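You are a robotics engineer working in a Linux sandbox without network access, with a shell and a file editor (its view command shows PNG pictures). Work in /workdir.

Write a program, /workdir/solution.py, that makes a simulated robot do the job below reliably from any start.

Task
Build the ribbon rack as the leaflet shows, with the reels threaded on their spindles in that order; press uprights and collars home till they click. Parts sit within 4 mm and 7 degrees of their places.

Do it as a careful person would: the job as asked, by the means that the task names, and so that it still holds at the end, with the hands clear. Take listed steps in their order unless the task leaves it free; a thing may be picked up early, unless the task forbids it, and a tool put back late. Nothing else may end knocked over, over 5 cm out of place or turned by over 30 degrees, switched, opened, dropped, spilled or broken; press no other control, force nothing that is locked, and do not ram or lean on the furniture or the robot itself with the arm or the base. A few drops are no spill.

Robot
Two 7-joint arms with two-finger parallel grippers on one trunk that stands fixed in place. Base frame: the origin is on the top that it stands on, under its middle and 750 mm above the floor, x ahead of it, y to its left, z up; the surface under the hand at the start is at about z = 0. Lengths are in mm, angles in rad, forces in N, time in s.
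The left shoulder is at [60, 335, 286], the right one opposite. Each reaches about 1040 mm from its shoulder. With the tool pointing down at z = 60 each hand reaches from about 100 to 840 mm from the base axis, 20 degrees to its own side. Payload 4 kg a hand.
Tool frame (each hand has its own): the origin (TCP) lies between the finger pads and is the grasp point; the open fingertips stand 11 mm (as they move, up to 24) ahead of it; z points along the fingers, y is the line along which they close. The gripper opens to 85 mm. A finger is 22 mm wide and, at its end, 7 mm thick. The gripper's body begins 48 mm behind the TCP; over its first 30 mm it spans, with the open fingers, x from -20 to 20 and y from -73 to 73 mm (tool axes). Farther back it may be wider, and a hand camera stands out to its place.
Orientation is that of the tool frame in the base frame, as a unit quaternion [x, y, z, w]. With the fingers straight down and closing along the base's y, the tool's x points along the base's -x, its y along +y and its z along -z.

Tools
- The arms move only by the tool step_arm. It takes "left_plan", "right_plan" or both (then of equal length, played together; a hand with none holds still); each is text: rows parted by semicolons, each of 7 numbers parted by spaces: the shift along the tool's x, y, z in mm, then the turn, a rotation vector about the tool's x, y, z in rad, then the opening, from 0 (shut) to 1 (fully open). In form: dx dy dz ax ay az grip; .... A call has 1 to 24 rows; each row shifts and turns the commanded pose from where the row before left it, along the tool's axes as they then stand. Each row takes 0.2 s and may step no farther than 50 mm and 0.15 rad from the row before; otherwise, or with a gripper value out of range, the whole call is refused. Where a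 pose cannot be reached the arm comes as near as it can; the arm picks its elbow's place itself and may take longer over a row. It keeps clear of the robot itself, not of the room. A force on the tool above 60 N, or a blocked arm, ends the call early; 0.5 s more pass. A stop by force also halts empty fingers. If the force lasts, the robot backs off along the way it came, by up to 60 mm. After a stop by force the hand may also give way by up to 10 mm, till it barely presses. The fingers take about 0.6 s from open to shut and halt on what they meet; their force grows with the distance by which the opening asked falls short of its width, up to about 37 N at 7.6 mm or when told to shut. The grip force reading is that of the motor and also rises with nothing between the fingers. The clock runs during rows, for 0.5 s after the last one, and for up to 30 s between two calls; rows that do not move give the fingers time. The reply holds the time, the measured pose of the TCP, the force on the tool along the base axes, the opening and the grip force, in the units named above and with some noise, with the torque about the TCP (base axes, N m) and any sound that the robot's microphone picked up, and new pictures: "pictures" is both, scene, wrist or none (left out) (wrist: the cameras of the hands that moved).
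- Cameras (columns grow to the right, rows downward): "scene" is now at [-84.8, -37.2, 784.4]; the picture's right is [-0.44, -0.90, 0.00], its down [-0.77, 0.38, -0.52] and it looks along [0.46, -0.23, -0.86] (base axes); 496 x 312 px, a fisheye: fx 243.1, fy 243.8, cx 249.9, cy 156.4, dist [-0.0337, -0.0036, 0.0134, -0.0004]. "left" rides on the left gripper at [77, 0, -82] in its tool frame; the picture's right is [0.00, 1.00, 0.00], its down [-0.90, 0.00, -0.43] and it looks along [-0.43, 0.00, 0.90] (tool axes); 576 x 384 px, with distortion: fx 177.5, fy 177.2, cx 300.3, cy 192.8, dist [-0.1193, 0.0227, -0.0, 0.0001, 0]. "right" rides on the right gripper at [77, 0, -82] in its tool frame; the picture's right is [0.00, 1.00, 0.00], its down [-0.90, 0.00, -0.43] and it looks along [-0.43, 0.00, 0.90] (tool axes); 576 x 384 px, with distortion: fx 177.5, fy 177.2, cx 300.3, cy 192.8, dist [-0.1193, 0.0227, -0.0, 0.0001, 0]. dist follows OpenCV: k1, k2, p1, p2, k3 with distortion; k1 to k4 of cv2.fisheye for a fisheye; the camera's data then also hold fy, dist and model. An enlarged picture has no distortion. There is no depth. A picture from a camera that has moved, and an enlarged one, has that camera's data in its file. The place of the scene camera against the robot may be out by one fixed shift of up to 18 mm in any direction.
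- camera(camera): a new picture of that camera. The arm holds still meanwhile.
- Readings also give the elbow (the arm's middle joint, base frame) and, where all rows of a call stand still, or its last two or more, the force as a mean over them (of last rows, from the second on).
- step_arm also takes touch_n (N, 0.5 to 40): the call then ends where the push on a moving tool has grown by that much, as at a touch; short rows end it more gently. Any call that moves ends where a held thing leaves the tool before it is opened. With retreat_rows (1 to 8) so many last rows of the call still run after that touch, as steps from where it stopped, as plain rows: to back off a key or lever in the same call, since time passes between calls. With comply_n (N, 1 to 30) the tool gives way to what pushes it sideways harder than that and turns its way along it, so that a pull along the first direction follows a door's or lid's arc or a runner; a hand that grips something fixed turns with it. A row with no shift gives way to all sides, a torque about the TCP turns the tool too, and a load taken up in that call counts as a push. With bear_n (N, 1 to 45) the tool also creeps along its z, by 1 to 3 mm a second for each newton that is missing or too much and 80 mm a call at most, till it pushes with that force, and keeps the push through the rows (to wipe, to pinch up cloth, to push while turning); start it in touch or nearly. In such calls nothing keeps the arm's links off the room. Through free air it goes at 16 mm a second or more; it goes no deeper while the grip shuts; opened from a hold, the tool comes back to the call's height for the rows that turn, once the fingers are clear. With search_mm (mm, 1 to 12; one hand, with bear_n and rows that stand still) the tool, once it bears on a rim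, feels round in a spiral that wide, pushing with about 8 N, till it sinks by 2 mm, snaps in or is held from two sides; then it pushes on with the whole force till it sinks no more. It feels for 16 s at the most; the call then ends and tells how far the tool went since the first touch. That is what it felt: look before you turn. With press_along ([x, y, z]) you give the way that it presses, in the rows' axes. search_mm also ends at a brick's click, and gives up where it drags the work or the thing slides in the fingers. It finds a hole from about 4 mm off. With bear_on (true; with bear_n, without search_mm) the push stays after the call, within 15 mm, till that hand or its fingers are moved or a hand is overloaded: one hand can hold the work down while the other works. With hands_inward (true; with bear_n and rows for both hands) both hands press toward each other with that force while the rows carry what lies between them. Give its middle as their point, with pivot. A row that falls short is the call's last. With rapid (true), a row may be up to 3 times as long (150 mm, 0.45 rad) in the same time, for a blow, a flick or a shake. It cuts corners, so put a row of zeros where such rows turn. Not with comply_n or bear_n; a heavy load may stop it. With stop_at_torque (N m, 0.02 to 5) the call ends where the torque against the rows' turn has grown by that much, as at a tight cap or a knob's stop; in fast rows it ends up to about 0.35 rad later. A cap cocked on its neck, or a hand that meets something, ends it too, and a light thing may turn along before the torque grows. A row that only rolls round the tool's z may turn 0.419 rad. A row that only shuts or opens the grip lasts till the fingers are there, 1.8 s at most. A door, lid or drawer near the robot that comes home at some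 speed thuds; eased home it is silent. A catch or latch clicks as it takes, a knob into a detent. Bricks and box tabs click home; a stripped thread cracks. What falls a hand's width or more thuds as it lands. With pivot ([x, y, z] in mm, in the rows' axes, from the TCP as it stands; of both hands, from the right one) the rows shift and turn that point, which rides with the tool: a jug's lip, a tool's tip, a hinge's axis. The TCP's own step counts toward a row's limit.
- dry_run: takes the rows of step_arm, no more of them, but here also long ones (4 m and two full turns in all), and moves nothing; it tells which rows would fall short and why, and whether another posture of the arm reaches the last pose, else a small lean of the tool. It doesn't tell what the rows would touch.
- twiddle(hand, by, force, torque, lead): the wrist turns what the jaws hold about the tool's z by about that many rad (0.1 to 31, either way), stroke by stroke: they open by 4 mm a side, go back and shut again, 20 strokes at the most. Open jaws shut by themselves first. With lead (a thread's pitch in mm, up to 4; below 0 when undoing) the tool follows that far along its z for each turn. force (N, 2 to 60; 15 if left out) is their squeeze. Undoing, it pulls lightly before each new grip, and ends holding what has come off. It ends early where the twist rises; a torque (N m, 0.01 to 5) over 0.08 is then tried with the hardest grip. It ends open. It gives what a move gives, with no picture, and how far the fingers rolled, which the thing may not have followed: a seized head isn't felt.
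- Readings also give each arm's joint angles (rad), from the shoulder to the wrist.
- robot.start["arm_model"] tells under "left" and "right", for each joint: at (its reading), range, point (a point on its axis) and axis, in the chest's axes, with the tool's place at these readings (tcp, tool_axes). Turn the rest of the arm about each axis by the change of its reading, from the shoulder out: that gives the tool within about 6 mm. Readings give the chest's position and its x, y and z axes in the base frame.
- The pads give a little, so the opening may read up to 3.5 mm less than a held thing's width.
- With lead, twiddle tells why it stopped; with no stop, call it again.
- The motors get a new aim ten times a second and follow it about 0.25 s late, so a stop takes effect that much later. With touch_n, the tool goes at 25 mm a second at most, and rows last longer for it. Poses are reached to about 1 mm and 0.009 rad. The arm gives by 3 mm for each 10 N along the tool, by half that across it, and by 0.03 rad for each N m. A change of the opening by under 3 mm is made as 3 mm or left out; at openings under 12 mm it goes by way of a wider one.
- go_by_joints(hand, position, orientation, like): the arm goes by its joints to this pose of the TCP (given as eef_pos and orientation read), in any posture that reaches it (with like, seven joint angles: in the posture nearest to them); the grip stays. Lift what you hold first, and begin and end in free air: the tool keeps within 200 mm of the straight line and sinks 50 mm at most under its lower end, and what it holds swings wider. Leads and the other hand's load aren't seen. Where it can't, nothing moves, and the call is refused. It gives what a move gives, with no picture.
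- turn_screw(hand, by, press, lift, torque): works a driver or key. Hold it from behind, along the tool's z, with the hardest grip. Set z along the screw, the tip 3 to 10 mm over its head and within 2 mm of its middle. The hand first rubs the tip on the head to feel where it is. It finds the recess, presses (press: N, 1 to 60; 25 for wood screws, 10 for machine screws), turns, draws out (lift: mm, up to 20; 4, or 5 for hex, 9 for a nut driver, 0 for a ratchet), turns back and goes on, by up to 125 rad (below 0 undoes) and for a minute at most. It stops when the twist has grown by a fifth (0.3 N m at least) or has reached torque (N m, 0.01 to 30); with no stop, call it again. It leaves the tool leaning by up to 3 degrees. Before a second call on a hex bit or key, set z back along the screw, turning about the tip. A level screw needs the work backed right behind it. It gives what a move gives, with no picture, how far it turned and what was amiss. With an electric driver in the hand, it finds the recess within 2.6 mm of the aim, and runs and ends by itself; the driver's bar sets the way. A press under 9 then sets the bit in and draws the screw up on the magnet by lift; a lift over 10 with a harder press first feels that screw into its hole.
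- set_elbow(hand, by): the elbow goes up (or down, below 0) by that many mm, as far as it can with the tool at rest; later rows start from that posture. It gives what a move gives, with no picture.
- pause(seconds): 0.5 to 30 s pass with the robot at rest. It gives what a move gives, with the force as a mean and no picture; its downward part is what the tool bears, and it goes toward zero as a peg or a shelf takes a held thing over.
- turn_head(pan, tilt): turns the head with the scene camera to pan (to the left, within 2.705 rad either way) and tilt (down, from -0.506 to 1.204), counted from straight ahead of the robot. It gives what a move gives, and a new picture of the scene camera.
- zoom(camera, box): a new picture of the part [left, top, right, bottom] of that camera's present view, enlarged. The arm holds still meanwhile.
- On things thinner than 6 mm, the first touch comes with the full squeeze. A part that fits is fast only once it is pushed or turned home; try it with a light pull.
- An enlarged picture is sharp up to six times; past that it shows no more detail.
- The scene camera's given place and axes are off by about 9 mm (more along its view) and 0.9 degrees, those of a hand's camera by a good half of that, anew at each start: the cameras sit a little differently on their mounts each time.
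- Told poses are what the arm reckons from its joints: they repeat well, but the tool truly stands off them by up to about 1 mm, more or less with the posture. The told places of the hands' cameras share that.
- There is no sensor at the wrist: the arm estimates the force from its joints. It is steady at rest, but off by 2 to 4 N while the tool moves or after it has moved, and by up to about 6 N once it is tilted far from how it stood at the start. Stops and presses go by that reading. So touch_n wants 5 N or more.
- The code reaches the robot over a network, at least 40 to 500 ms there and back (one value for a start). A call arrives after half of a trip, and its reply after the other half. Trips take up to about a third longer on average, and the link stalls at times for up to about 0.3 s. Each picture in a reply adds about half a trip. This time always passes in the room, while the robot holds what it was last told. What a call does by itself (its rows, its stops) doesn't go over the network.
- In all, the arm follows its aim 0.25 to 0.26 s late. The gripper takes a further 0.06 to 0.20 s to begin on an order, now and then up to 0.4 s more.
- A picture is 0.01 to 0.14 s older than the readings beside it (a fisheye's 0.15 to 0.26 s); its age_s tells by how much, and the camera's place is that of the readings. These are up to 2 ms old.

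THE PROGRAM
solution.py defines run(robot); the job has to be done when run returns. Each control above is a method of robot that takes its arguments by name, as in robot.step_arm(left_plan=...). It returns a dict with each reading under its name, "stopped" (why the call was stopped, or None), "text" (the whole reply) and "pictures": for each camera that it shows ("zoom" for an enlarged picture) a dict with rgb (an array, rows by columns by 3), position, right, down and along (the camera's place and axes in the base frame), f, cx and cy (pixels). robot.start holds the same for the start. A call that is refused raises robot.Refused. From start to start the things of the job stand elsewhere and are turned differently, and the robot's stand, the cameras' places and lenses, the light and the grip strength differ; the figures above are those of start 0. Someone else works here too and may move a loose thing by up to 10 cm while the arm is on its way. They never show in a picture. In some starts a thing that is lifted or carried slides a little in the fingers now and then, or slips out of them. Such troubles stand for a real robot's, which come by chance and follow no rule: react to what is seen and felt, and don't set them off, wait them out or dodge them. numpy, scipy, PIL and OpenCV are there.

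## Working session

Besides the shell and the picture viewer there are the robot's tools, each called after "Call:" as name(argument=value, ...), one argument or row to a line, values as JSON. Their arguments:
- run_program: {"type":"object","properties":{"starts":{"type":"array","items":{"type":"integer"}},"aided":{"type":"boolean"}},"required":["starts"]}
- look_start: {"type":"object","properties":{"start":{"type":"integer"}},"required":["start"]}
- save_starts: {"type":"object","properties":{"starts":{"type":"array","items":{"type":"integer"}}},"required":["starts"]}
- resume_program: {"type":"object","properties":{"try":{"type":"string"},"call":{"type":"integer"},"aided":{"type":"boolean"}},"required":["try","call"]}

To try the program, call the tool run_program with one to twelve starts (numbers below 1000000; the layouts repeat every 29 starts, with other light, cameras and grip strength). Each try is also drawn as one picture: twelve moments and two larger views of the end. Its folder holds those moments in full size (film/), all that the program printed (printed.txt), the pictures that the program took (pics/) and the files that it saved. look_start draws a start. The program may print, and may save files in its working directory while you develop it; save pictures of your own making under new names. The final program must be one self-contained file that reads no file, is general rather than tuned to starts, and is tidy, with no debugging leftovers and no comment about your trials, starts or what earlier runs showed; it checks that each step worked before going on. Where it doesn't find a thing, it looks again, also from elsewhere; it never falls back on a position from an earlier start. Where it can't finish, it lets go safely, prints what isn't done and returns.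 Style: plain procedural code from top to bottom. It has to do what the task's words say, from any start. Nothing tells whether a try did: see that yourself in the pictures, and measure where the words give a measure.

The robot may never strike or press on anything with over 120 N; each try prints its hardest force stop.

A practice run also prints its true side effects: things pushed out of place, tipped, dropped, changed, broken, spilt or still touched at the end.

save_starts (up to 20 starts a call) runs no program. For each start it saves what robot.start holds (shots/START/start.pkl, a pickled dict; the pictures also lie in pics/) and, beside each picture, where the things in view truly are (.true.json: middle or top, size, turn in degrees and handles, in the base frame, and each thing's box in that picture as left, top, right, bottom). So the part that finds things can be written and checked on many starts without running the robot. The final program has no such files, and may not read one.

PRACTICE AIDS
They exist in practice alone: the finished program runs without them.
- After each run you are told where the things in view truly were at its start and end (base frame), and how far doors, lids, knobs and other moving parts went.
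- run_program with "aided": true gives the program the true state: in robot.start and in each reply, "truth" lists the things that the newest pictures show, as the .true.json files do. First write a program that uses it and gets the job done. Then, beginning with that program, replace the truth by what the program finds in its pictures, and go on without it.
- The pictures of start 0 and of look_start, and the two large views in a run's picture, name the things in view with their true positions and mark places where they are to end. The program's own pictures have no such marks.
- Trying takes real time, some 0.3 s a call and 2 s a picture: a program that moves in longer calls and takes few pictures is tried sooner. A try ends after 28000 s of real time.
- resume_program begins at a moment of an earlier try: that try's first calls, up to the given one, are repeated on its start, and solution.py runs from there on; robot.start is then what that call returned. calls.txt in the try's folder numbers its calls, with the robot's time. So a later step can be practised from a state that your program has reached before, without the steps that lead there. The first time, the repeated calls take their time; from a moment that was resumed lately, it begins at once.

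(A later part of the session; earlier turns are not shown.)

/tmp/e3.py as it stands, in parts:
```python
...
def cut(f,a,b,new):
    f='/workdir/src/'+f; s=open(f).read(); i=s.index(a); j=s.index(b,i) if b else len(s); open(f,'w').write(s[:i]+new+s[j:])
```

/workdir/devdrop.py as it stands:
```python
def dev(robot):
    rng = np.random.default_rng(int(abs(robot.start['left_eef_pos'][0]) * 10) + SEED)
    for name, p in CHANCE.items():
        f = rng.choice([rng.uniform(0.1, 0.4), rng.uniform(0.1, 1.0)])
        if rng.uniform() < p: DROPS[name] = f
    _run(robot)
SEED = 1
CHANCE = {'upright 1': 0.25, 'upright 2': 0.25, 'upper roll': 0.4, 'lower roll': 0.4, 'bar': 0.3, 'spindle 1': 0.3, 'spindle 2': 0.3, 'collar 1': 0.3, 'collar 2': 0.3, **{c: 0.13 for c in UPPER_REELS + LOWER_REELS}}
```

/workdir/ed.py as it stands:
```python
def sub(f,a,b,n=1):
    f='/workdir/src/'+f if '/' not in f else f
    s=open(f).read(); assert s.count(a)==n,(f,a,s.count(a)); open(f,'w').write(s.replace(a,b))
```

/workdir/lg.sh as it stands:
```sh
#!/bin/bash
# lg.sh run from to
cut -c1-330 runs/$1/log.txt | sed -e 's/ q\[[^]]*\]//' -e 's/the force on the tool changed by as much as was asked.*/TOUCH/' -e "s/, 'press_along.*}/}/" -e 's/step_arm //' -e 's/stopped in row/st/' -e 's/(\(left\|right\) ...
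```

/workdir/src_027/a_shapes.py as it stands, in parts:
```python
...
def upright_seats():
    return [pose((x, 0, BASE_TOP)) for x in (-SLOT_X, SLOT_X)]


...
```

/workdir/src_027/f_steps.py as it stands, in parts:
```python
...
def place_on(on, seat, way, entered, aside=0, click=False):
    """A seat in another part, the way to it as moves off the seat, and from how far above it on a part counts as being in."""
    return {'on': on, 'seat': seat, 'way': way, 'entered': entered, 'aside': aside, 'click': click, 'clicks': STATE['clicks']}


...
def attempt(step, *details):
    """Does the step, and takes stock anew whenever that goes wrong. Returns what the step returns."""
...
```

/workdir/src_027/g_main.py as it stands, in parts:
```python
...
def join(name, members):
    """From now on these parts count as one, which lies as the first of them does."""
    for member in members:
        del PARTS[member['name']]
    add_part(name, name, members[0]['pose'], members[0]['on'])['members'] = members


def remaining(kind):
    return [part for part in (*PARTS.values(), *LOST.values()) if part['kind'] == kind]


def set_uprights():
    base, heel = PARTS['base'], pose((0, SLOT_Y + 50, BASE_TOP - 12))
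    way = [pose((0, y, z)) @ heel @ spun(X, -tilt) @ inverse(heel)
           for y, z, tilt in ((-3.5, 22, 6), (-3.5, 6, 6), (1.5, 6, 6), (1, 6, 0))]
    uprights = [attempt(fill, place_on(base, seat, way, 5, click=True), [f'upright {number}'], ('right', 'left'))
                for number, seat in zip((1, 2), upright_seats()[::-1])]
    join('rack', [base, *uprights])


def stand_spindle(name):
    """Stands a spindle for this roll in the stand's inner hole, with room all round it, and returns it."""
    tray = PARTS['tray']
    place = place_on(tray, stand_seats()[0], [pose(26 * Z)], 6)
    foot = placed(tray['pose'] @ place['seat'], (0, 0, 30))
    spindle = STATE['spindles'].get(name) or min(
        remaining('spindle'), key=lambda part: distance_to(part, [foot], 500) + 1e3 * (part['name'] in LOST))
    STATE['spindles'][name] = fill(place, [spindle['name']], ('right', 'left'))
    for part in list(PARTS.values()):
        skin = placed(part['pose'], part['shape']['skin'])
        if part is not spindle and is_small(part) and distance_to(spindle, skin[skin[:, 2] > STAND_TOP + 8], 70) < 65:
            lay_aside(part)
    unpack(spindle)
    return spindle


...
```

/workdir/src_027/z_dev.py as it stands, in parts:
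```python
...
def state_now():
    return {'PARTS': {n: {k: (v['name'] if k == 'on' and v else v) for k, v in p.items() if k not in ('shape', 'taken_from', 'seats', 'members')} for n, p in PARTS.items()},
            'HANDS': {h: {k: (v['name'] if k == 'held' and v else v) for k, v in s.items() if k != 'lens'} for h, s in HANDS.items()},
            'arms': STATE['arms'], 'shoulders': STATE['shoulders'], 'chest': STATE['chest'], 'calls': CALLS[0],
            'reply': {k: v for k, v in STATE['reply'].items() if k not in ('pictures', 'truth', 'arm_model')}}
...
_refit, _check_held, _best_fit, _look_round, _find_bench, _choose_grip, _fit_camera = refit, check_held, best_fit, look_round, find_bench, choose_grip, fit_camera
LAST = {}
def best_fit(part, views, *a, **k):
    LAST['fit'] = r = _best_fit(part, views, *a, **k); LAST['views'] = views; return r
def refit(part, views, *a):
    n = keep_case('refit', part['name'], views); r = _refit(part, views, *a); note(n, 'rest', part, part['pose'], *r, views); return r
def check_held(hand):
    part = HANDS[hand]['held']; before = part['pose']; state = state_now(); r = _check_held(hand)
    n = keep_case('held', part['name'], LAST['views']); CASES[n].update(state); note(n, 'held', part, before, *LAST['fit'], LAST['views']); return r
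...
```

View /tmp/m.png

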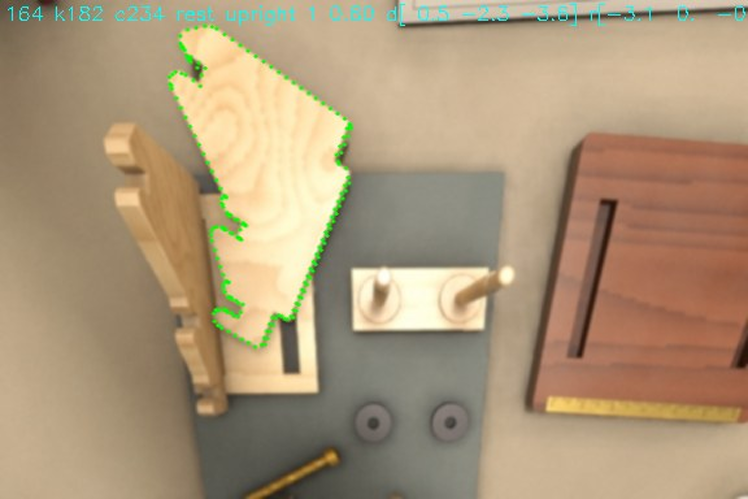

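```bash
cd /workdir; cat > /tmp/p.py <<'EOF'
exec(open('/tmp/e3.py').read())
cut('g_main.py','''    uprights = [attempt(fill''','''def stand_spindle''','''    members = [base]
    for seat in upright_seats()[::-1]:
        names = [part['name'] for part in remaining('upright') if part['on'] is not base]
        members.append(attempt(fill, place_on(base, seat, way, 5, click=True), names, ('right', 'left')))
    join('rack', members)


''')
EOF
python3 /tmp/p.py; sed -i 's/^SEED = 1/SEED = 2/' devdrop.py; python3 mk.py devdrop.py; rm -rf src_028; cp -r src src_028; grep -h "held .* roll" runs/027_start*/log.txt | cut -d' ' -f7- | cut -c1-70; grep -h -A8 "grip case.*roll" runs/027_start*/log.txt | grep -o " w5[0-9.]*" | sort | uniq -c | tr '\n' ' '; ./lg.sh 027_start23 186 204 | cut -c1-150
```

```text
2368 lines ['a_shapes.py', 'b_motion.py', 'c_vision.py', 'd_look.py', 'da_survey.py', 'db_search.py', 'e_handle.py', 'f_steps.py', 'g_main.py', 'z_dev.py']
held upper roll 0.92 d[  66.3 -158.9 -149.5] r[90.2 -8.2  7.9] at [ 47
held lower roll 0.85 d[ -11.2 -142.5 -116.9] r[ 83.9 -34.6 -20.7] at [
held upper roll 0.90 d[   7.4 -148.3 -150.2] r[90.1  8.3 14.9] at [ 48
held upper roll 0.83 d[  56.6   71.7 -159.2] r[90.   5.6 11.8] at [530
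held lower roll 0.91 d[ -70.7 -142.1 -114.2] r[67.2 74.6 78.9] at [ 47
held upper roll 0.90 d[ 126.1  -71.3 -150.4] r[ 68.1  59.9 -17.9] at [
held upper roll 0.87 d[ -27.7   86.6 -158.8] r[ 63.8  64.  -11.3] at [
held lower roll 0.92 d[  80.2 -132.1 -116.2] r[105.3 -25.6 -99. ] at [
held upper roll 0.92 d[-182.1 -160.7 -149.2] r[ 46.1  81.1 -40.1] at [
held lower roll 0.92 d[-169.7 -160.1  -90.1] r[   2.2  -22.9 -161.5] a
held upper roll 0.93 d[  52.3 -172.6 -148.9] r[89.6  9.8 13.5] at [ 48
held upper roll 0.87 d[  54.2   71.5 -159.2] r[89.8  7.5 12.1] at [482
held lower roll 0.86 d[ -16.6 -148.8  -72.9] r[ -67.9    2.6 -155.7] a
held upper roll 0.91 d[  73.6 -161.7 -149.2] r[ 86.4 -28.1 -18.7] at [
held lower roll 0.94 d[  48.8 -139.2  -90.8] r[-17.8 -35.5 -35.4] at [
held upper roll 0.91 d[-134.9  160.  -130.5] r[   8.8    4.  -166.3] a
held lower roll 0.96 d[ -66.4 -155.5 -114.7] r[-19.3 125.7 126.1] at [
      2  w52.9       1  w53.2       1  w53.5       5  w53.6       4  w53.7       7  w53.8       4  w54.1       2  w54.4   186 right 6r  t433.7 p[474.4, -231.0, 99.0] e[-1.  -0.6  0.8] F[-0.4, -1.3, -2.4] w9.7 
  187 right 2r  t435.1 p[474.8, -269.6, 97.4] e[-0.7 -0.8  1.4] F[0.3, 0.7, -2.8] w9.7 
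[187 t435.1] TEST DROP spindle 2 0.6097333876055908 [ 478.6 -255.7  111.9]
  188 right 3r  t437.0 p[474.7, -269.9, 97.3] e[-0.8 -1.1  1.3] F[0.0, 0.4, -2.5] w24.4 
  189 right 3r  t438.9 p[474.7, -269.9, 97.4] e[-0.8 -1.1  1.4] F[-0.8, 0.7, -2.3] w9.2 
  190 right 1r  t440.2 p[475.7, -288.9, 95.7] e[ 0.1 -0.8  0.8] F[0.6, 1.0, -2.2] w9.2 
[192 t440.2] fit 84 k90 c192 held spindle 2 0.84 d[ -0.1  61.1 -26.9] r[ 2.4 -0.2  0.1] at [ 479.8 -213.9    8.6]
[193 t440.2] fit 85 k91 c193 rest tray 0.83 d[ 0.2 -0.3 -0.3] r[-0.   0.   0.2] at [ 539.6 -309.6   -0.6]
  194 right 9r  t446.4 p[489.0, -282.9, 94.5] e[-0.2 -1.3  1.3] F[-0.4, -2.6, 0.1] w9.2 
  195 right 1r  t447.5 p[488.9, -281.2, 92.5] e[-0.3  0.4 -0.7] F[0.0, -1.0, -0.1] w9.2 
[197 t447.5] fit 86 k92 c197 held spindle 2 0.83 d[ 60.3 -35.8 -34.3] r[ -0.2   0.1 -59.8] at [ 539.6 -309.6   -0.6]
[198 t447.5] fit 87 k93 c198 rest tray 0.98 d[-0.8 -1.   0.1] r[ 0.   0.  -0.5] at [ 538.7 -310.6   -0.4]
[198 t447.5] TROUBLE there is no way to carry the spindle 2
  199 right 13r  t456.8 p[545.8, -315.0, 117.7] e[ 0.3  0.2 -0.5] F[-1.3, -1.0, -1.4] w9.2 
  200 right 13r  t460.3 p[597.3, -345.1, 75.4] e[ 0.6  0.7 -1. ] F[1.0, 0.9, -0.3] w9.2 
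  201 right 1r  t461.4 p[596.4, -345.6, 77.0] e[-0.3  0.2  0.6] F[-0.1, 0.5, -0.5] w9.2 
[203 t461.4] fit 88 k94 c203 held spindle 2 0.98 d[-60.2 -44.1 -57.9] r[ -17.7 -124.3  113.9] at [ 538.7 -310.6   -0.4]
  204 right 1r  t465.3 p[596.2, -345.4, 76.7] e[-0.5  0.4  0.3] F[-0.2, 0.6, -0.4] w9.2 
```

```bash
cd /workdir; cat > /tmp/p.py <<'EOF'
exec(open('/tmp/e3.py').read())
sub('z_dev.py','''def best_fit(part, views, *a, **k):
    LAST['fit'] = r = _best_fit(part, views, *a, **k); LAST['views'] = views; return r
''','''_fit_held = fit_held
def fit_held(part, view, slide):
    r = _fit_held(part, view, slide)
    if 'fit' not in LAST or r[1] > LAST['fit'][1]: LAST['fit'] = r; LAST['views'] = [view]
    return r
''')
sub('z_dev.py','''state = state_now(); r = _check_held(hand)''','''state = state_now(); LAST.pop('fit', None); r = _check_held(hand)''')
EOF
python3 /tmp/p.py; python3 mk.py devdrop.py
```

```text
2371 lines ['a_shapes.py', 'b_motion.py', 'c_vision.py', 'd_look.py', 'da_survey.py', 'db_search.py', 'e_handle.py', 'f_steps.py', 'g_main.py', 'z_dev.py']
```

Call:
run_program(
  starts=[2,4,23,5,6,12,13,16,18,25],
)

```text
start 2: the program ran to its end; ended at 1664 s after 801 calls; force stops 0; side effects: none; picture: runs/028_start2/film.png
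truly, at the start (base frame, mm): ribbon rack base middle [480.0, -55.0, 12.0], turned 87.0 degrees; reel spindle middle [483.0, -278.0, 84.0], turned 90.0 degrees; narrow ribbon reel middle [418.0, 223.0, 18.0], turned 0.0 degrees; narrow ribbon reel middle [626.0, 296.0, 18.0], turned 90.0 degrees; narrow ribbon reel middle [566.0, 130.0, 18.0], turned -71.0 degrees; narrow ribbon reel middle [404.0, 307.0, 16.0], turned 39.0 degrees; narrow ribbon reel middle [631.0, 228.0, 18.0], turned 1.0 degrees; reel spindle middle [483.0, -218.0, 84.0], turned 90.0 degrees; wide ribbon reel middle [373.0, 128.0, 13.0], turned 95.0 degrees; wide ribbon reel middle [540.0, 296.0, 21.0], turned 90.0 degrees; wide ribbon reel middle [668.0, 69.0, 17.0], turned -163.0 degrees; wide ribbon reel middle [540.0, 210.0, 21.0], turned 90.0 degrees; guide bar middle [638.0, -388.0, 14.0], turned 117.0 degrees; rack upright middle [487.0, -408.0, 69.0], turned 90.0 degrees; rack upright middle [487.0, -348.0, 69.0], turned 90.0 degrees; spindle collar middle [573.0, -282.0, 13.0], turned 90.0 degrees
truly, at the end (base frame, mm): ribbon rack base middle [481.0, -55.0, 12.0], turned 87.0 degrees; reel spindle middle [430.0, -51.0, 119.0], turned -3.0 degrees; narrow ribbon reel middle [428.0, -95.0, 118.0], turned -2.0 degrees; narrow ribbon reel middle [429.0, -75.0, 118.0], turned -2.0 degrees; narrow ribbon reel middle [430.0, -53.0, 118.0], turned -2.0 degrees; narrow ribbon reel middle [431.0, -33.0, 118.0], turned -2.0 degrees; narrow ribbon reel middle [432.0, -13.0, 118.0], turned -2.0 degrees; reel spindle middle [492.0, -56.0, 69.0], turned 178.0 degrees; wide ribbon reel middle [490.0, -96.0, 68.0], turned -2.0 degrees; wide ribbon reel middle [491.0, -71.0, 68.0], turned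 178.0 degrees; wide ribbon reel middle [492.0, -45.0, 68.0], turned -2.0 degrees; wide ribbon reel middle [493.0, -20.0, 68.0], turned 178.0 degrees; guide bar middle [558.0, -358.0, 16.0], turned 96.0 degrees; rack upright middle [477.0, -121.0, 72.0], turned 87.0 degrees; rack upright middle [483.0, 11.0, 72.0], turned 87.0 degrees; spindle collar middle [494.0, -2.0, 69.0], turned -2.0 degrees
test drop green [405. 308. 176.]
Looking again: the green slipped out.
Looking again: the collar 1 slipped out.
test drop teal [ 494. -141.  181.]
Looking again: the teal slipped out.
test drop lower roll [507. -55. 141.]
Looking again: the lower roll slipped out.
test drop bar [ 625. -339.   51.]
Looking again: the bar slipped out.
Looking again: the bar is not to be seen.
Looking again: the bar cannot be taken.
Looking again: the bar cannot be taken.
Looking again: the bar cannot be taken.
Looking again: the bar cannot be taken.
Stopped, because the bar cannot be taken. Not done: laying in the bar, the last look.
cpu 202

start 4: the program ran to its end; ended at 1621 s after 865 calls; force stops 0; side effects: none; picture: runs/028_start4/film.png
truly, at the start (base frame, mm): ribbon rack base middle [507.0, -52.0, 12.0], turned 81.0 degrees; reel spindle middle [407.0, -461.0, 11.0], turned 80.0 degrees; narrow ribbon reel middle [454.0, 210.0, 18.0], turned 90.0 degrees; narrow ribbon reel middle [648.0, 315.0, 18.0], turned -64.0 degrees; narrow ribbon reel middle [552.0, 171.0, 18.0], turned -77.0 degrees; narrow ribbon reel middle [454.0, 296.0, 18.0], turned 90.0 degrees; narrow ribbon reel middle [664.0, 187.0, 18.0], turned 11.0 degrees; reel spindle middle [480.0, -215.0, 84.0], turned 90.0 degrees; wide ribbon reel middle [394.0, 126.0, 17.0], turned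 -16.0 degrees; wide ribbon reel middle [540.0, 296.0, 21.0], turned 90.0 degrees; wide ribbon reel middle [668.0, 25.0, 13.0], turned -136.0 degrees; wide ribbon reel middle [381.0, 267.0, 13.0], turned 2.0 degrees; guide bar middle [606.0, -334.0, 19.0], turned 110.0 degrees; rack upright middle [483.0, -405.0, 69.0], turned 90.0 degrees; rack upright middle [483.0, -345.0, 69.0], turned 90.0 degrees; spindle collar middle [570.0, -280.0, 13.0], turned 90.0 degrees
truly, at the end (base frame, mm): ribbon rack base middle [507.0, -53.0, 12.0], turned 82.0 degrees; reel spindle middle [519.0, -55.0, 69.0], turned -8.0 degrees; narrow ribbon reel middle [449.0, -89.0, 118.0], turned -8.0 degrees; narrow ribbon reel middle [453.0, -68.0, 118.0], turned -8.0 degrees; narrow ribbon reel middle [455.0, -48.0, 118.0], turned -8.0 degrees; narrow ribbon reel middle [458.0, -28.0, 118.0], turned 172.0 degrees; narrow ribbon reel middle [461.0, -8.0, 118.0], turned -8.0 degrees; reel spindle middle [455.0, -46.0, 119.0], turned -8.0 degrees; wide ribbon reel middle [513.0, -95.0, 68.0], turned 172.0 degrees; wide ribbon reel middle [516.0, -71.0, 68.0], turned 172.0 degrees; wide ribbon reel middle [520.0, -46.0, 68.0], turned 172.0 degrees; wide ribbon reel middle [523.0, -20.0, 68.0], turned -8.0 degrees; guide bar middle [565.0, -60.0, 50.0], turned 82.0 degrees; rack upright middle [497.0, -118.0, 72.0], turned 82.0 degrees; rack upright middle [515.0, 12.0, 72.0], turned 82.0 degrees; spindle collar middle [526.0, -2.0, 69.0], turned 172.0 degrees
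test drop upright 2 [ 483. -406.  157.]
Looking again: the upright 2 slipped out.
test drop red [454. 210. 141.]
Looking again: the red slipped out.
test drop blue [652. 163. 176.]
Looking again: the blue slipped out.
test drop spindle 1 [ 474. -290.  134.]
Looking again: the spindle 1 slipped out.
test drop purple [400. 101. 178.]
Looking again: the purple slipped out.
Looking again: the pink slipped out.
test drop collar 2 [ 569. -281.  100.]
Looking again: the collar 2 slipped out.
The rack is built.
cpu 174

start 23: the program ran to its end; ended at 613 s after 280 calls; force stops 0; side effects: none; picture: runs/028_start23/film.png
truly, at the start (base frame, mm): ribbon rack base middle [473.0, -52.0, 12.0], turned -95.0 degrees; reel spindle middle [717.0, -234.0, 11.0], turned 175.0 degrees; narrow ribbon reel middle [380.0, 230.0, 10.0], turned 173.0 degrees; narrow ribbon reel middle [680.0, 300.0, 15.0], turned 146.0 degrees; narrow ribbon reel middle [540.0, 124.0, 18.0], turned 90.0 degrees; narrow ribbon reel middle [456.0, 314.0, 18.0], turned -102.0 degrees; narrow ribbon reel middle [709.0, 193.0, 10.0], turned 78.0 degrees; reel spindle middle [480.0, -215.0, 84.0], turned 90.0 degrees; wide ribbon reel middle [426.0, 126.0, 21.0], turned 120.0 degrees; wide ribbon reel middle [568.0, 315.0, 21.0], turned -173.0 degrees; wide ribbon reel middle [674.0, -12.0, 13.0], turned 146.0 degrees; wide ribbon reel middle [523.0, 215.0, 21.0], turned 44.0 degrees; guide bar middle [671.0, -389.0, 12.0], turned 48.0 degrees; rack upright middle [483.0, -405.0, 69.0], turned 90.0 degrees; rack upright middle [483.0, -345.0, 69.0], turned 90.0 degrees; spindle collar middle [542.0, -289.0, 13.0], turned 72.0 degrees
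truly, at the end (base frame, mm): ribbon rack base middle [473.0, -51.0, 12.0], turned -95.0 degrees; reel spindle middle [717.0, -234.0, 11.0], turned 175.0 degrees; narrow ribbon reel middle [380.0, 230.0, 10.0], turned 173.0 degrees; narrow ribbon reel middle [680.0, 300.0, 15.0], turned 146.0 degrees; narrow ribbon reel middle [540.0, 124.0, 18.0], turned 90.0 degrees; narrow ribbon reel middle [456.0, 314.0, 18.0], turned -102.0 degrees; narrow ribbon reel middle [709.0, 193.0, 10.0], turned 78.0 degrees; reel spindle middle [480.0, -215.0, 84.0], turned 90.0 degrees; wide ribbon reel middle [426.0, 126.0, 21.0], turned 120.0 degrees; wide ribbon reel middle [568.0, 315.0, 21.0], turned -173.0 degrees; wide ribbon reel middle [674.0, -12.0, 13.0], turned 146.0 degrees; wide ribbon reel middle [523.0, 215.0, 21.0], turned 44.0 degrees; guide bar middle [671.0, -389.0, 12.0], turned 48.0 degrees; rack upright middle [358.0, -288.0, 13.0], turned -8.0 degrees; rack upright middle [468.0, -117.0, 72.0], turned -95.0 degrees; spindle collar middle [542.0, -289.0, 13.0], turned 72.0 degrees
test drop upright 2 [ 487. -287.  250.]
Looking again: the upright 2 slipped out.
Looking again: the upright 2 cannot be taken.
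Looking again: the upright 2 cannot be taken.
Looking again: the upright 2 cannot be taken.
Looking again: the upright 2 cannot be taken.
Looking again: the upright 2 cannot be taken.
Stopped, because the upright 2 cannot be taken. Not done: setting the uprights, threading and laying in the upper roll, threading and laying in the lower roll, laying in the bar, the last look.
cpu 93

start 5: the program ran to its end; ended at 1989 s after 934 calls; force stops 0; side effects: none; picture: runs/028_start5/film.png
truly, at the start (base frame, mm): ribbon rack base middle [527.0, -53.0, 12.0], turned 95.0 degrees; reel spindle middle [548.0, -268.0, 19.0], turned -164.0 degrees; narrow ribbon reel middle [444.0, 200.0, 18.0], turned 166.0 degrees; narrow ribbon reel middle [708.0, 213.0, 10.0], turned 0.0 degrees; narrow ribbon reel middle [540.0, 124.0, 18.0], turned 90.0 degrees; narrow ribbon reel middle [454.0, 314.0, 18.0], turned -73.0 degrees; narrow ribbon reel middle [626.0, 210.0, 18.0], turned 90.0 degrees; reel spindle middle [480.0, -215.0, 84.0], turned 90.0 degrees; wide ribbon reel middle [450.0, 104.0, 21.0], turned 82.0 degrees; wide ribbon reel middle [582.0, 309.0, 21.0], turned 123.0 degrees; wide ribbon reel middle [675.0, -113.0, 13.0], turned -18.0 degrees; wide ribbon reel middle [540.0, 210.0, 21.0], turned 90.0 degrees; guide bar middle [690.0, -320.0, 8.0], turned -88.0 degrees; rack upright middle [483.0, -405.0, 69.0], turned 90.0 degrees; rack upright middle [483.0, -345.0, 69.0], turned 90.0 degrees; spindle collar middle [610.0, -417.0, 13.0], turned -9.0 degrees
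truly, at the end (base frame, mm): ribbon rack base middle [526.0, -54.0, 12.0], turned 95.0 degrees; reel spindle middle [537.0, -53.0, 69.0], turned 5.0 degrees; narrow ribbon reel middle [480.0, -101.0, 118.0], turned -175.0 degrees; narrow ribbon reel middle [477.0, -80.0, 118.0], turned 5.0 degrees; narrow ribbon reel middle [476.0, -60.0, 118.0], turned 5.0 degrees; narrow ribbon reel middle [474.0, -39.0, 118.0], turned -175.0 degrees; narrow ribbon reel middle [472.0, -19.0, 118.0], turned 5.0 degrees; reel spindle middle [476.0, -58.0, 119.0], turned 5.0 degrees; wide ribbon reel middle [541.0, -94.0, 68.0], turned 5.0 degrees; wide ribbon reel middle [538.0, -69.0, 68.0], turned 5.0 degrees; wide ribbon reel middle [536.0, -43.0, 68.0], turned -175.0 degrees; wide ribbon reel middle [534.0, -17.0, 68.0], turned 5.0 degrees; guide bar middle [584.0, -49.0, 50.0], turned -85.0 degrees; rack upright middle [520.0, 12.0, 72.0], turned 95.0 degrees; rack upright middle [532.0, -120.0, 72.0], turned 95.0 degrees; spindle collar middle [471.0, -4.0, 119.0], turned 5.0 degrees
test drop upright 1 [ 489. -289.  249.]
Looking again: the upright 1 slipped out.
Looking again: there is no way to get the upright 1 to its place.
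Looking again: the upright 1 is not where it was.
test drop upper roll [ 480. -277.  174.]
Looking again: the upper roll slipped out.
test drop purple [448. 102. 143.]
Looking again: the purple slipped out.
Looking again: the pink slipped out.
test drop lower roll [ 483. -241.  190.]
Looking again: the lower roll slipped out.
The rack is built.
cpu 288

start 6: the program ran to its end; ended at 1449 s after 650 calls; force stops 0; side effects: none; picture: runs/028_start6/film.png
truly, at the start (base frame, mm): ribbon rack base middle [504.0, -143.0, 12.0], turned 9.0 degrees; reel spindle middle [694.0, -426.0, 15.0], turned 20.0 degrees; narrow ribbon reel middle [427.0, 119.0, 18.0], turned -77.0 degrees; narrow ribbon reel middle [664.0, 215.0, 18.0], turned -145.0 degrees; narrow ribbon reel middle [540.0, 24.0, 18.0], turned 90.0 degrees; narrow ribbon reel middle [454.0, 196.0, 18.0], turned 90.0 degrees; narrow ribbon reel middle [661.0, 106.0, 18.0], turned -75.0 degrees; reel spindle middle [480.0, -315.0, 84.0], turned 90.0 degrees; wide ribbon reel middle [430.0, 14.0, 21.0], turned -129.0 degrees; wide ribbon reel middle [540.0, 196.0, 21.0], turned 90.0 degrees; wide ribbon reel middle [705.0, -96.0, 13.0], turned -43.0 degrees; wide ribbon reel middle [540.0, 110.0, 21.0], turned 90.0 degrees; guide bar middle [650.0, -410.0, 24.0], turned 90.0 degrees; rack upright middle [483.0, -505.0, 69.0], turned 90.0 degrees; rack upright middle [483.0, -445.0, 69.0], turned 90.0 degrees; spindle collar middle [609.0, -422.0, 13.0], turned -117.0 degrees
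truly, at the end (base frame, mm): ribbon rack base middle [500.0, -142.0, 12.0], turned 9.0 degrees; reel spindle middle [463.0, -654.0, 11.0], turned 4.0 degrees; narrow ribbon reel middle [427.0, 119.0, 18.0], turned -77.0 degrees; narrow ribbon reel middle [664.0, 215.0, 18.0], turned -145.0 degrees; narrow ribbon reel middle [540.0, 24.0, 18.0], turned 90.0 degrees; narrow ribbon reel middle [454.0, 196.0, 18.0], turned 90.0 degrees; narrow ribbon reel middle [661.0, 106.0, 18.0], turned -75.0 degrees; reel spindle middle [481.0, -315.0, 84.0], turned 84.0 degrees; wide ribbon reel middle [430.0, 14.0, 21.0], turned -129.0 degrees; wide ribbon reel middle [540.0, 196.0, 21.0], turned 90.0 degrees; wide ribbon reel middle [705.0, -96.0, 13.0], turned -43.0 degrees; wide ribbon reel middle [540.0, 110.0, 21.0], turned 90.0 degrees; guide bar middle [651.0, -514.0, 12.0], turned -134.0 degrees; rack upright middle [565.0, -131.0, 72.0], turned 9.0 degrees; rack upright middle [590.0, -363.0, 22.0], turned 61.0 degrees; spindle collar middle [577.0, -491.0, 13.0], turned 167.0 degrees
test drop upright 1 [ 506. -374.  251.]
Looking again: the upright 1 slipped out.
test drop upright 2 [ 569. -131.  117.]
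Looking again: the upright 1 cannot be taken.
Looking again: the upright 1 cannot be taken.
Looking again: there is no way to get the upright 1 to its place.
Looking again: there is no way to get the upright 1 to its place.
Looking again: the upright 1 is not where it was.
Looking again: the upright 1 is not where it was.
Stopped, because the upright 1 is not where it was. Not done: setting the uprights, threading and laying in the upper roll, threading and laying in the lower roll, laying in the bar, the last look.
cpu 245

start 12: the program ran to its end; ended at 1579 s after 866 calls; force stops 0; side effects: none; picture: runs/028_start12/film.png
truly, at the start (base frame, mm): ribbon rack base middle [458.0, -66.0, 12.0], turned 93.0 degrees; reel spindle middle [695.0, -340.0, 15.0], turned 116.0 degrees; narrow ribbon reel middle [454.0, 210.0, 18.0], turned 90.0 degrees; narrow ribbon reel middle [626.0, 296.0, 18.0], turned 90.0 degrees; narrow ribbon reel middle [540.0, 124.0, 18.0], turned 90.0 degrees; narrow ribbon reel middle [420.0, 292.0, 18.0], turned -178.0 degrees; narrow ribbon reel middle [676.0, 218.0, 16.0], turned 82.0 degrees; reel spindle middle [480.0, -215.0, 84.0], turned 90.0 degrees; wide ribbon reel middle [454.0, 124.0, 21.0], turned 90.0 degrees; wide ribbon reel middle [540.0, 296.0, 21.0], turned 90.0 degrees; wide ribbon reel middle [635.0, 14.0, 13.0], turned 99.0 degrees; wide ribbon reel middle [540.0, 210.0, 21.0], turned 90.0 degrees; guide bar middle [580.0, -407.0, 19.0], turned 143.0 degrees; rack upright middle [483.0, -405.0, 69.0], turned 90.0 degrees; rack upright middle [483.0, -345.0, 69.0], turned 90.0 degrees; spindle collar middle [596.0, -302.0, 13.0], turned -120.0 degrees
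truly, at the end (base frame, mm): ribbon rack base middle [456.0, -65.0, 12.0], turned 93.0 degrees; reel spindle middle [467.0, -63.0, 69.0], turned -177.0 degrees; narrow ribbon reel middle [406.0, -109.0, 118.0], turned 3.0 degrees; narrow ribbon reel middle [405.0, -89.0, 118.0], turned 3.0 degrees; narrow ribbon reel middle [404.0, -69.0, 118.0], turned 3.0 degrees; narrow ribbon reel middle [403.0, -48.0, 118.0], turned -177.0 degrees; narrow ribbon reel middle [402.0, -28.0, 118.0], turned 3.0 degrees; reel spindle middle [404.0, -67.0, 119.0], turned -177.0 degrees; wide ribbon reel middle [469.0, -104.0, 68.0], turned 3.0 degrees; wide ribbon reel middle [467.0, -79.0, 68.0], turned -177.0 degrees; wide ribbon reel middle [466.0, -53.0, 68.0], turned 3.0 degrees; wide ribbon reel middle [465.0, -27.0, 68.0], turned 3.0 degrees; guide bar middle [514.0, -63.0, 50.0], turned 93.0 degrees; rack upright middle [459.0, -131.0, 72.0], turned 93.0 degrees; rack upright middle [452.0, 1.0, 72.0], turned 93.0 degrees; spindle collar middle [401.0, -13.0, 119.0], turned -177.0 degrees
test drop spindle 2 [ 480. -234.  112.]
Looking again: the spindle 2 slipped out.
Looking again: the blue slipped out.
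Looking again: the blue slipped out.
Looking again: the collar 1 slipped out.
test drop collar 1 [ 597. -303.   61.]
Looking again: the collar 1 slipped out.
test drop spindle 1 [ 619. -315.   97.]
Looking again: the spindle 1 slipped out.
test drop lower roll [482. -89. 172.]
Looking again: the lower roll slipped out.
The rack is built.
cpu 185

start 13: the program ran to its end; ended at 1235 s after 693 calls; force stops 0; side effects: none; picture: runs/028_start13/film.png
truly, at the start (base frame, mm): ribbon rack base middle [524.0, -63.0, 12.0], turned 91.0 degrees; reel spindle middle [626.0, -377.0, 19.0], turned 35.0 degrees; narrow ribbon reel middle [398.0, 207.0, 15.0], turned 1.0 degrees; narrow ribbon reel middle [626.0, 296.0, 18.0], turned 90.0 degrees; narrow ribbon reel middle [540.0, 124.0, 18.0], turned 90.0 degrees; narrow ribbon reel middle [388.0, 291.0, 10.0], turned -169.0 degrees; narrow ribbon reel middle [708.0, 269.0, 10.0], turned -75.0 degrees; reel spindle middle [480.0, -215.0, 84.0], turned 90.0 degrees; wide ribbon reel middle [388.0, 119.0, 16.0], turned -48.0 degrees; wide ribbon reel middle [540.0, 296.0, 21.0], turned 90.0 degrees; wide ribbon reel middle [619.0, 92.0, 21.0], turned -67.0 degrees; wide ribbon reel middle [538.0, 222.0, 21.0], turned -158.0 degrees; guide bar middle [608.0, -447.0, 12.0], turned -10.0 degrees; rack upright middle [483.0, -405.0, 69.0], turned 90.0 degrees; rack upright middle [483.0, -345.0, 69.0], turned 90.0 degrees; spindle collar middle [613.0, -296.0, 13.0], turned -115.0 degrees
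truly, at the end (base frame, mm): ribbon rack base middle [524.0, -62.0, 12.0], turned 91.0 degrees; reel spindle middle [479.0, -275.0, 84.0], turned -165.0 degrees; narrow ribbon reel middle [473.0, -107.0, 118.0], turned 1.0 degrees; narrow ribbon reel middle [473.0, -87.0, 118.0], turned 1.0 degrees; narrow ribbon reel middle [472.0, -66.0, 118.0], turned 2.0 degrees; narrow ribbon reel middle [471.0, -45.0, 118.0], turned -178.0 degrees; narrow ribbon reel middle [471.0, -25.0, 118.0], turned 2.0 degrees; reel spindle middle [472.0, -64.0, 119.0], turned 1.0 degrees; wide ribbon reel middle [478.0, -275.0, 43.0], turned -33.0 degrees; wide ribbon reel middle [479.0, -275.0, 68.0], turned 101.0 degrees; wide ribbon reel middle [479.0, -276.0, 93.0], turned -66.0 degrees; wide ribbon reel middle [480.0, -276.0, 118.0], turned -164.0 degrees; guide bar middle [608.0, -447.0, 12.0], turned -10.0 degrees; rack upright middle [525.0, -128.0, 72.0], turned 91.0 degrees; rack upright middle [522.0, 4.0, 72.0], turned 91.0 degrees; spindle collar middle [471.0, -10.0, 119.0], turned -179.0 degrees
Looking again: the fingers missed the collar 1.
test drop upper roll [ 478. -243.  211.]
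Looking again: the upper roll slipped out.
test drop teal [538. 223. 107.]
Looking again: the teal slipped out.
Looking again: the collar 1 cannot be taken.
Looking again: the collar 1 cannot be taken.
Looking again: the collar 1 cannot be taken.
Looking again: the collar 1 cannot be taken.
Looking again: the collar 1 cannot be taken.
Looking again: the collar 1 cannot be taken.
Stopped, because the collar 1 cannot be taken. Not done: threading and laying in the lower roll, laying in the bar, the last look.
cpu 112

start 16: the program ran to its end; ended at 1318 s after 741 calls; force stops 0; side effects: none; picture: runs/028_start16/film.png
truly, at the start (base frame, mm): ribbon rack base middle [512.0, -29.0, 12.0], turned 91.0 degrees; reel spindle middle [480.0, -275.0, 84.0], turned 90.0 degrees; narrow ribbon reel middle [454.0, 210.0, 18.0], turned 90.0 degrees; narrow ribbon reel middle [626.0, 296.0, 18.0], turned 90.0 degrees; narrow ribbon reel middle [540.0, 124.0, 18.0], turned 90.0 degrees; narrow ribbon reel middle [454.0, 296.0, 18.0], turned 90.0 degrees; narrow ribbon reel middle [625.0, 190.0, 18.0], turned -69.0 degrees; reel spindle middle [510.0, -215.0, 29.0], turned -133.0 degrees; wide ribbon reel middle [376.0, 257.0, 13.0], turned -144.0 degrees; wide ribbon reel middle [540.0, 296.0, 21.0], turned 90.0 degrees; wide ribbon reel middle [664.0, -31.0, 13.0], turned 178.0 degrees; wide ribbon reel middle [540.0, 210.0, 21.0], turned 90.0 degrees; guide bar middle [676.0, -360.0, 12.0], turned -55.0 degrees; rack upright middle [483.0, -405.0, 69.0], turned 90.0 degrees; rack upright middle [483.0, -345.0, 69.0], turned 90.0 degrees; spindle collar middle [604.0, -437.0, 12.0], turned -174.0 degrees
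truly, at the end (base frame, mm): ribbon rack base middle [511.0, -30.0, 12.0], turned 90.0 degrees; reel spindle middle [460.0, -30.0, 119.0], turned -180.0 degrees; narrow ribbon reel middle [460.0, -74.0, 118.0], turned -180.0 degrees; narrow ribbon reel middle [460.0, -54.0, 118.0], turned -180.0 degrees; narrow ribbon reel middle [460.0, -32.0, 118.0], turned 180.0 degrees; narrow ribbon reel middle [460.0, -12.0, 118.0], turned -180.0 degrees; narrow ribbon reel middle [460.0, 8.0, 118.0], turned 0.0 degrees; reel spindle middle [522.0, -29.0, 69.0], turned 0.0 degrees; wide ribbon reel middle [522.0, -70.0, 68.0], turned 0.0 degrees; wide ribbon reel middle [522.0, -44.0, 68.0], turned -180.0 degrees; wide ribbon reel middle [521.0, -18.0, 68.0], turned -180.0 degrees; wide ribbon reel middle [521.0, 7.0, 68.0], turned -180.0 degrees; guide bar middle [570.0, -29.0, 50.0], turned 90.0 degrees; rack upright middle [511.0, -96.0, 72.0], turned 90.0 degrees; rack upright middle [510.0, 36.0, 72.0], turned 90.0 degrees; spindle collar middle [522.0, 25.0, 69.0], turned -180.0 degrees
test drop upright 1 [508.  37. 138.]
test drop spindle 2 [ 546. -309.  186.]
Looking again: the spindle 2 slipped out.
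test drop yellow [540. 126. 123.]
Looking again: the yellow slipped out.
test drop green [453. 297. 141.]
Looking again: the green slipped out.
test drop blue [ 496. -168.  178.]
Looking again: the blue slipped out.
test drop lower roll [ 483. -220.  167.]
Looking again: the lower roll slipped out.
The rack is built.
cpu 145

start 18: the program ran to its end; ended at 1354 s after 627 calls; force stops 0; side effects: none; picture: runs/028_start18/film.png
truly, at the start (base frame, mm): ribbon rack base middle [581.0, -54.0, 12.0], turned -175.0 degrees; reel spindle middle [609.0, -331.0, 19.0], turned 148.0 degrees; narrow ribbon reel middle [454.0, 210.0, 18.0], turned 90.0 degrees; narrow ribbon reel middle [626.0, 296.0, 18.0], turned 90.0 degrees; narrow ribbon reel middle [540.0, 124.0, 18.0], turned 90.0 degrees; narrow ribbon reel middle [405.0, 290.0, 16.0], turned 56.0 degrees; narrow ribbon reel middle [711.0, 271.0, 10.0], turned -42.0 degrees; reel spindle middle [505.0, -220.0, 30.0], turned 24.0 degrees; wide ribbon reel middle [390.0, 114.0, 17.0], turned -130.0 degrees; wide ribbon reel middle [497.0, 286.0, 21.0], turned 152.0 degrees; wide ribbon reel middle [661.0, 103.0, 21.0], turned -178.0 degrees; wide ribbon reel middle [540.0, 210.0, 21.0], turned 90.0 degrees; guide bar middle [689.0, -354.0, 12.0], turned 117.0 degrees; rack upright middle [483.0, -405.0, 69.0], turned 90.0 degrees; rack upright middle [483.0, -345.0, 69.0], turned 90.0 degrees; spindle collar middle [570.0, -280.0, 13.0], turned 90.0 degrees
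truly, at the end (base frame, mm): ribbon rack base middle [589.0, 80.0, 12.0], turned -164.0 degrees; reel spindle middle [577.0, -406.0, 19.0], turned 158.0 degrees; narrow ribbon reel middle [431.0, 255.0, 18.0], turned 106.0 degrees; narrow ribbon reel middle [573.0, 385.0, 18.0], turned 106.0 degrees; narrow ribbon reel middle [537.0, 196.0, 18.0], turned 106.0 degrees; narrow ribbon reel middle [361.0, 318.0, 16.0], turned 74.0 degrees; narrow ribbon reel middle [711.0, 271.0, 10.0], turned -42.0 degrees; reel spindle middle [471.0, -210.0, 14.0], turned -2.0 degrees; wide ribbon reel middle [393.0, 125.0, 13.0], turned -110.0 degrees; wide ribbon reel middle [451.0, 340.0, 21.0], turned 168.0 degrees; wide ribbon reel middle [657.0, 216.0, 21.0], turned -169.0 degrees; wide ribbon reel middle [514.0, 279.0, 21.0], turned 106.0 degrees; guide bar middle [674.0, -390.0, 12.0], turned 141.0 degrees; rack upright middle [486.0, -401.0, 68.0], turned 97.0 degrees; rack upright middle [526.0, 61.0, 72.0], turned -164.0 degrees; spindle collar middle [673.0, -108.0, 5.0], turned 59.0 degrees
test drop upright 2 [ 508. -353.  126.]
Looking again: the upright 2 lies badly in the fingers.
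Looking again: the base is not where it was.
Looking again: the base is not where it was.
Looking again: the base is not where it was.
Looking again: the base is not where it was.
Looking again: the base is not where it was.
Stopped, because the base is not where it was. Not done: setting the uprights, threading and laying in the upper roll, threading and laying in the lower roll, laying in the bar, the last look.
cpu 244

start 25: the program ran to its end; ended at 1610 s after 884 calls; force stops 0; side effects: none; picture: runs/028_start25/film.png
truly, at the start (base frame, mm): ribbon rack base middle [491.0, -62.0, 12.0], turned 87.0 degrees; reel spindle middle [398.0, -462.0, 11.0], turned 57.0 degrees; narrow ribbon reel middle [439.0, 224.0, 18.0], turned -116.0 degrees; narrow ribbon reel middle [711.0, 295.0, 10.0], turned 55.0 degrees; narrow ribbon reel middle [540.0, 124.0, 18.0], turned 90.0 degrees; narrow ribbon reel middle [449.0, 311.0, 18.0], turned 41.0 degrees; narrow ribbon reel middle [626.0, 210.0, 18.0], turned 90.0 degrees; reel spindle middle [480.0, -215.0, 84.0], turned 90.0 degrees; wide ribbon reel middle [419.0, 102.0, 21.0], turned -146.0 degrees; wide ribbon reel middle [540.0, 296.0, 21.0], turned 90.0 degrees; wide ribbon reel middle [651.0, 8.0, 13.0], turned -105.0 degrees; wide ribbon reel middle [540.0, 210.0, 21.0], turned 90.0 degrees; guide bar middle [632.0, -369.0, 14.0], turned 102.0 degrees; rack upright middle [483.0, -405.0, 69.0], turned 90.0 degrees; rack upright middle [483.0, -345.0, 69.0], turned 90.0 degrees; spindle collar middle [603.0, -338.0, 13.0], turned -175.0 degrees
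truly, at the end (base frame, mm): ribbon rack base middle [489.0, -62.0, 12.0], turned 87.0 degrees; reel spindle middle [500.0, -63.0, 69.0], turned 177.0 degrees; narrow ribbon reel middle [436.0, -102.0, 118.0], turned -3.0 degrees; narrow ribbon reel middle [437.0, -82.0, 118.0], turned 177.0 degrees; narrow ribbon reel middle [438.0, -62.0, 118.0], turned 177.0 degrees; narrow ribbon reel middle [439.0, -41.0, 118.0], turned 177.0 degrees; narrow ribbon reel middle [441.0, -21.0, 118.0], turned 177.0 degrees; reel spindle middle [438.0, -59.0, 119.0], turned 177.0 degrees; wide ribbon reel middle [498.0, -104.0, 68.0], turned 177.0 degrees; wide ribbon reel middle [499.0, -78.0, 68.0], turned -2.0 degrees; wide ribbon reel middle [501.0, -52.0, 68.0], turned 177.0 degrees; wide ribbon reel middle [502.0, -27.0, 68.0], turned -3.0 degrees; guide bar middle [548.0, -65.0, 50.0], turned 87.0 degrees; rack upright middle [485.0, -128.0, 72.0], turned 87.0 degrees; rack upright middle [493.0, 4.0, 72.0], turned 87.0 degrees; spindle collar middle [503.0, -9.0, 69.0], turned 177.0 degrees
test drop upright 1 [491.   3. 213.]
Looking again: the upright 1 slipped out.
test drop red [437. 224. 122.]
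Looking again: the red slipped out.
Looking again: the fingers missed the yellow.
test drop yellow [608. 118. 103.]
Looking again: the yellow slipped out.
test drop upper roll [ 478. -260.  211.]
Looking again: the upper roll slipped out.
test drop collar 2 [ 604. -339.  158.]
Looking again: the collar 2 slipped out.
test drop lower roll [ 485. -254.  176.]
Looking again: the lower roll slipped out.
The rack is built.
cpu 179
```

```bash
cd /workdir; n=$(grep "TEST DROP" runs/028_start18/log.txt | sed 's/^\[\([0-9]*\).*/\1/'); ./lg.sh 028_start18 $((n-1)) $((n+14)) | cut -c1-170; grep "TROUBLE\|rest base\|rest upright" runs/028_start18/log.txt | cut -c1-130 | sed -n '6,26p'
```

```text
  142 right 6r  t293.0 p[465.2, -405.7, 118.3] e[ 0.4 -0.3  0.6] F[-2.1, 1.6, -0.7] w12.0 
  143 right 4r  t294.6 p[490.7, -357.7, 143.7] e[-0.4 -0.   1. ] F[-0.5, 1.3, 0.9] w12.0 
[143 t294.6] TEST DROP upright 2 0.24281880785589788 [ 508.1 -353.   125.7]
  144 right 3r  t296.4 p[491.1, -357.5, 142.6] e[ 0.   0.2 -0.1] F[-0.9, 2.2, 1.4] w25.9 
  145 right 3r  t298.2 p[491.1, -357.5, 142.5] e[ 0.   0.2 -0.2] F[-1.1, 2.0, 1.9] w12.0 
  146 right 12r  t301.4 p[650.1, -74.8, 122.6] e[ 1.4 -3.3  7.8] F[-3.3, -4.3, 11.6] w12.0 
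  147 right 1r  t302.5 p[651.1, -74.6, 122.2] e[ 2.4 -3.1  7.4] F[-4.8, -8.5, 20.4] w12.0 
[148 t302.5] fit 64 k66 c148 held upright 2 0.50 d[  0.5  -6.4 -19.9] r[-14.9  -1.5  -0.2] at [649.9 -56.6  38.4]
[148 t302.5] TROUBLE the upright 2 lies badly in the fingers
  149 right 18r  t307.6 p[465.7, -402.8, 128.6] e[ 0.9  2.6 10.9] F[-6.3, 3.8, 38.6] w12.7 
  150 right 1r  t308.6 p[467.4, -402.2, 118.7] e[2.6 3.2 1. ] F[-2.2, 8.9, 41.1] w13.7 
[151 t308.6] fit 65 k67 c151 held upright 2 0.50 d[16.1  0.4 10.1] r[ 0.2 -9.4 -0.1] at [ 502.5 -400.9   63.1]
  152 right 1r  t310.4 p[467.4, -402.5, 118.2] e[2.6 2.9 0.5] F[-2.2, 8.7, 40.0] w13.9 
  153 right 1r  t311.4 p[467.3, -405.0, 117.5] e[ 2.5  0.4 -0.2] F[0.8, 8.2, 36.6] w14.4 
  154 right 11r {'touch_n': 6} t313.4 p[467.4, -403.0, 106.9] e[ 2.6  2.4 19.2] F[-2.0, 0.4, 0.3] w12.0 st 6 : TOUCH
  155 right 8r {'touch_n': 11} t315.3 p[468.3, -402.3, 104.6] e[ 3.5  3.1 16.9] F[-0.9, 2.5, 1.1] w12.0 st 5 : TOUCH
  156 right 3r {'bear_n': 9, 'search_mm': 4} t332.7 p[466.7, -402.3, 97.5] e[ 1.9  3.1 -7.1] F[0.0, -0.7, 8.0] w12.0 the right tool went since the first touch: [-2.2, -0.
  157 right 4r {'touch_n': 9} t334.0 p[466.4, -401.8, 97.6] e[-0.3  0.5 13.9] F[0.1, 2.6, 0.2] w12.0 st 3 : TOUCH
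[124 t259.8] fit 61 k62 c124 rest base 0.97 d[-0.3 -0.4  0. ] r[0.  0.  0.2] at [580.8 -55.1  -0.3]
[138 t284.3] fit 63 k65 c138 rest upright 2 0.87 d[ 0.3 -0.5  1.2] r[-0.  0.  0.] at [ 483.  -405.3   21.7]
[148 t302.5] TROUBLE the upright 2 lies badly in the fingers
[184 t393.3] fit 66 k69 c184 rest base 0.12 d[ 6.4 -8.5 -0. ] r[-0.   0.  -2.3] at [587.3 -63.7  -0.3]
[184 t393.3] fit 67 k70 c184 rest base 0.15 d[-3.6  2.5 -0. ] r[0.  0.  0.9] at [577.2 -52.6  -0.3]
[184 t393.3] fit 68 k71 c184 rest base 0.44 d[ 16.3 102.2  -0.1] r[ 0.   0.  10.7] at [597.1  47.1  -0.4]
[184 t393.3] fit 69 k72 c184 rest base 0.41 d[17.7 96.4  0. ] r[-0.  -0.   9.4] at [598.5  41.3  -0.3]
[184 t393.3] fit 78 k81 c184 rest upright 2 0.55 d[ 0.8  7.  -0.9] r[0.3 1.3 2.8] at [ 481.3 -398.1   31.7]
[184 t393.3] fit 79 k82 c184 rest upright 2 0.88 d[ 2.6  3.1 -6.6] r[-0.5  0.6  5.6] at [ 483.2 -402.    26.1]
[250 t549.9] fit 149 k150 c250 rest upright 2 0.82 d[ 1.3 -0.5 -5.1] r[ 0.2 -0.8  0.2] at [ 484.4 -402.5   20.9]
[253 t553.0] fit 150 k152 c253 rest upright 2 0.80 d[-0.1  0.2 -0.2] r[ 0.2  0.  -0. ] at [ 484.3 -402.3   20.7]
[262 t574.6] fit 152 k154 c262 rest base 0.12 d[5.2 3.7 0. ] r[0.  0.  1.5] at [586.  -51.4  -0.3]
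[262 t574.6] TROUBLE the base is not where it was
[295 t636.3] fit 154 k157 c295 rest base 0.11 d[ 5.6 -5.9  0. ] r[-0.   0.  -2.5] at [586.4 -61.   -0.3]
[295 t636.3] fit 155 k158 c295 rest base 0.15 d[ 1.   2.7 -0. ] r[ 0.   0.  -1.3] at [581.8 -52.5  -0.3]
[295 t636.3] fit 156 k159 c295 rest base 0.09 d[ 2.   7.1 -0. ] r[ 0.   0.  -2.1] at [582.8 -48.   -0.3]
[295 t636.3] fit 157 k160 c295 rest base 0.50 d[ 16.2 107.9  -0.3] r[-0.   0.1 10.8] at [597.   52.8  -0.6]
[295 t636.3] fit 158 k161 c295 rest base 0.48 d[17.7 96.6 -0.3] r[-0.   0.   9.3] at [598.5  41.5  -0.6]
[295 t636.3] fit 159 k162 c295 rest base 0.13 d[  70.4 -107.3    0. ] r[ 0.  -0.  -5.3] at [ 651.2 -162.4   -0.3]
[295 t636.3] fit 162 k165 c295 rest upright 2 0.86 d[-1.5  0.9  1.8] r[ 0.4 -0.   0.3] at [ 483.1 -401.3   21. ]
[325 t710.5] fit 179 k184 c325 rest upright 2 0.89 d[-0.4  0.   2.1] r[0.  0.4 0.5] at [ 484.3 -402.2   21.4]
```

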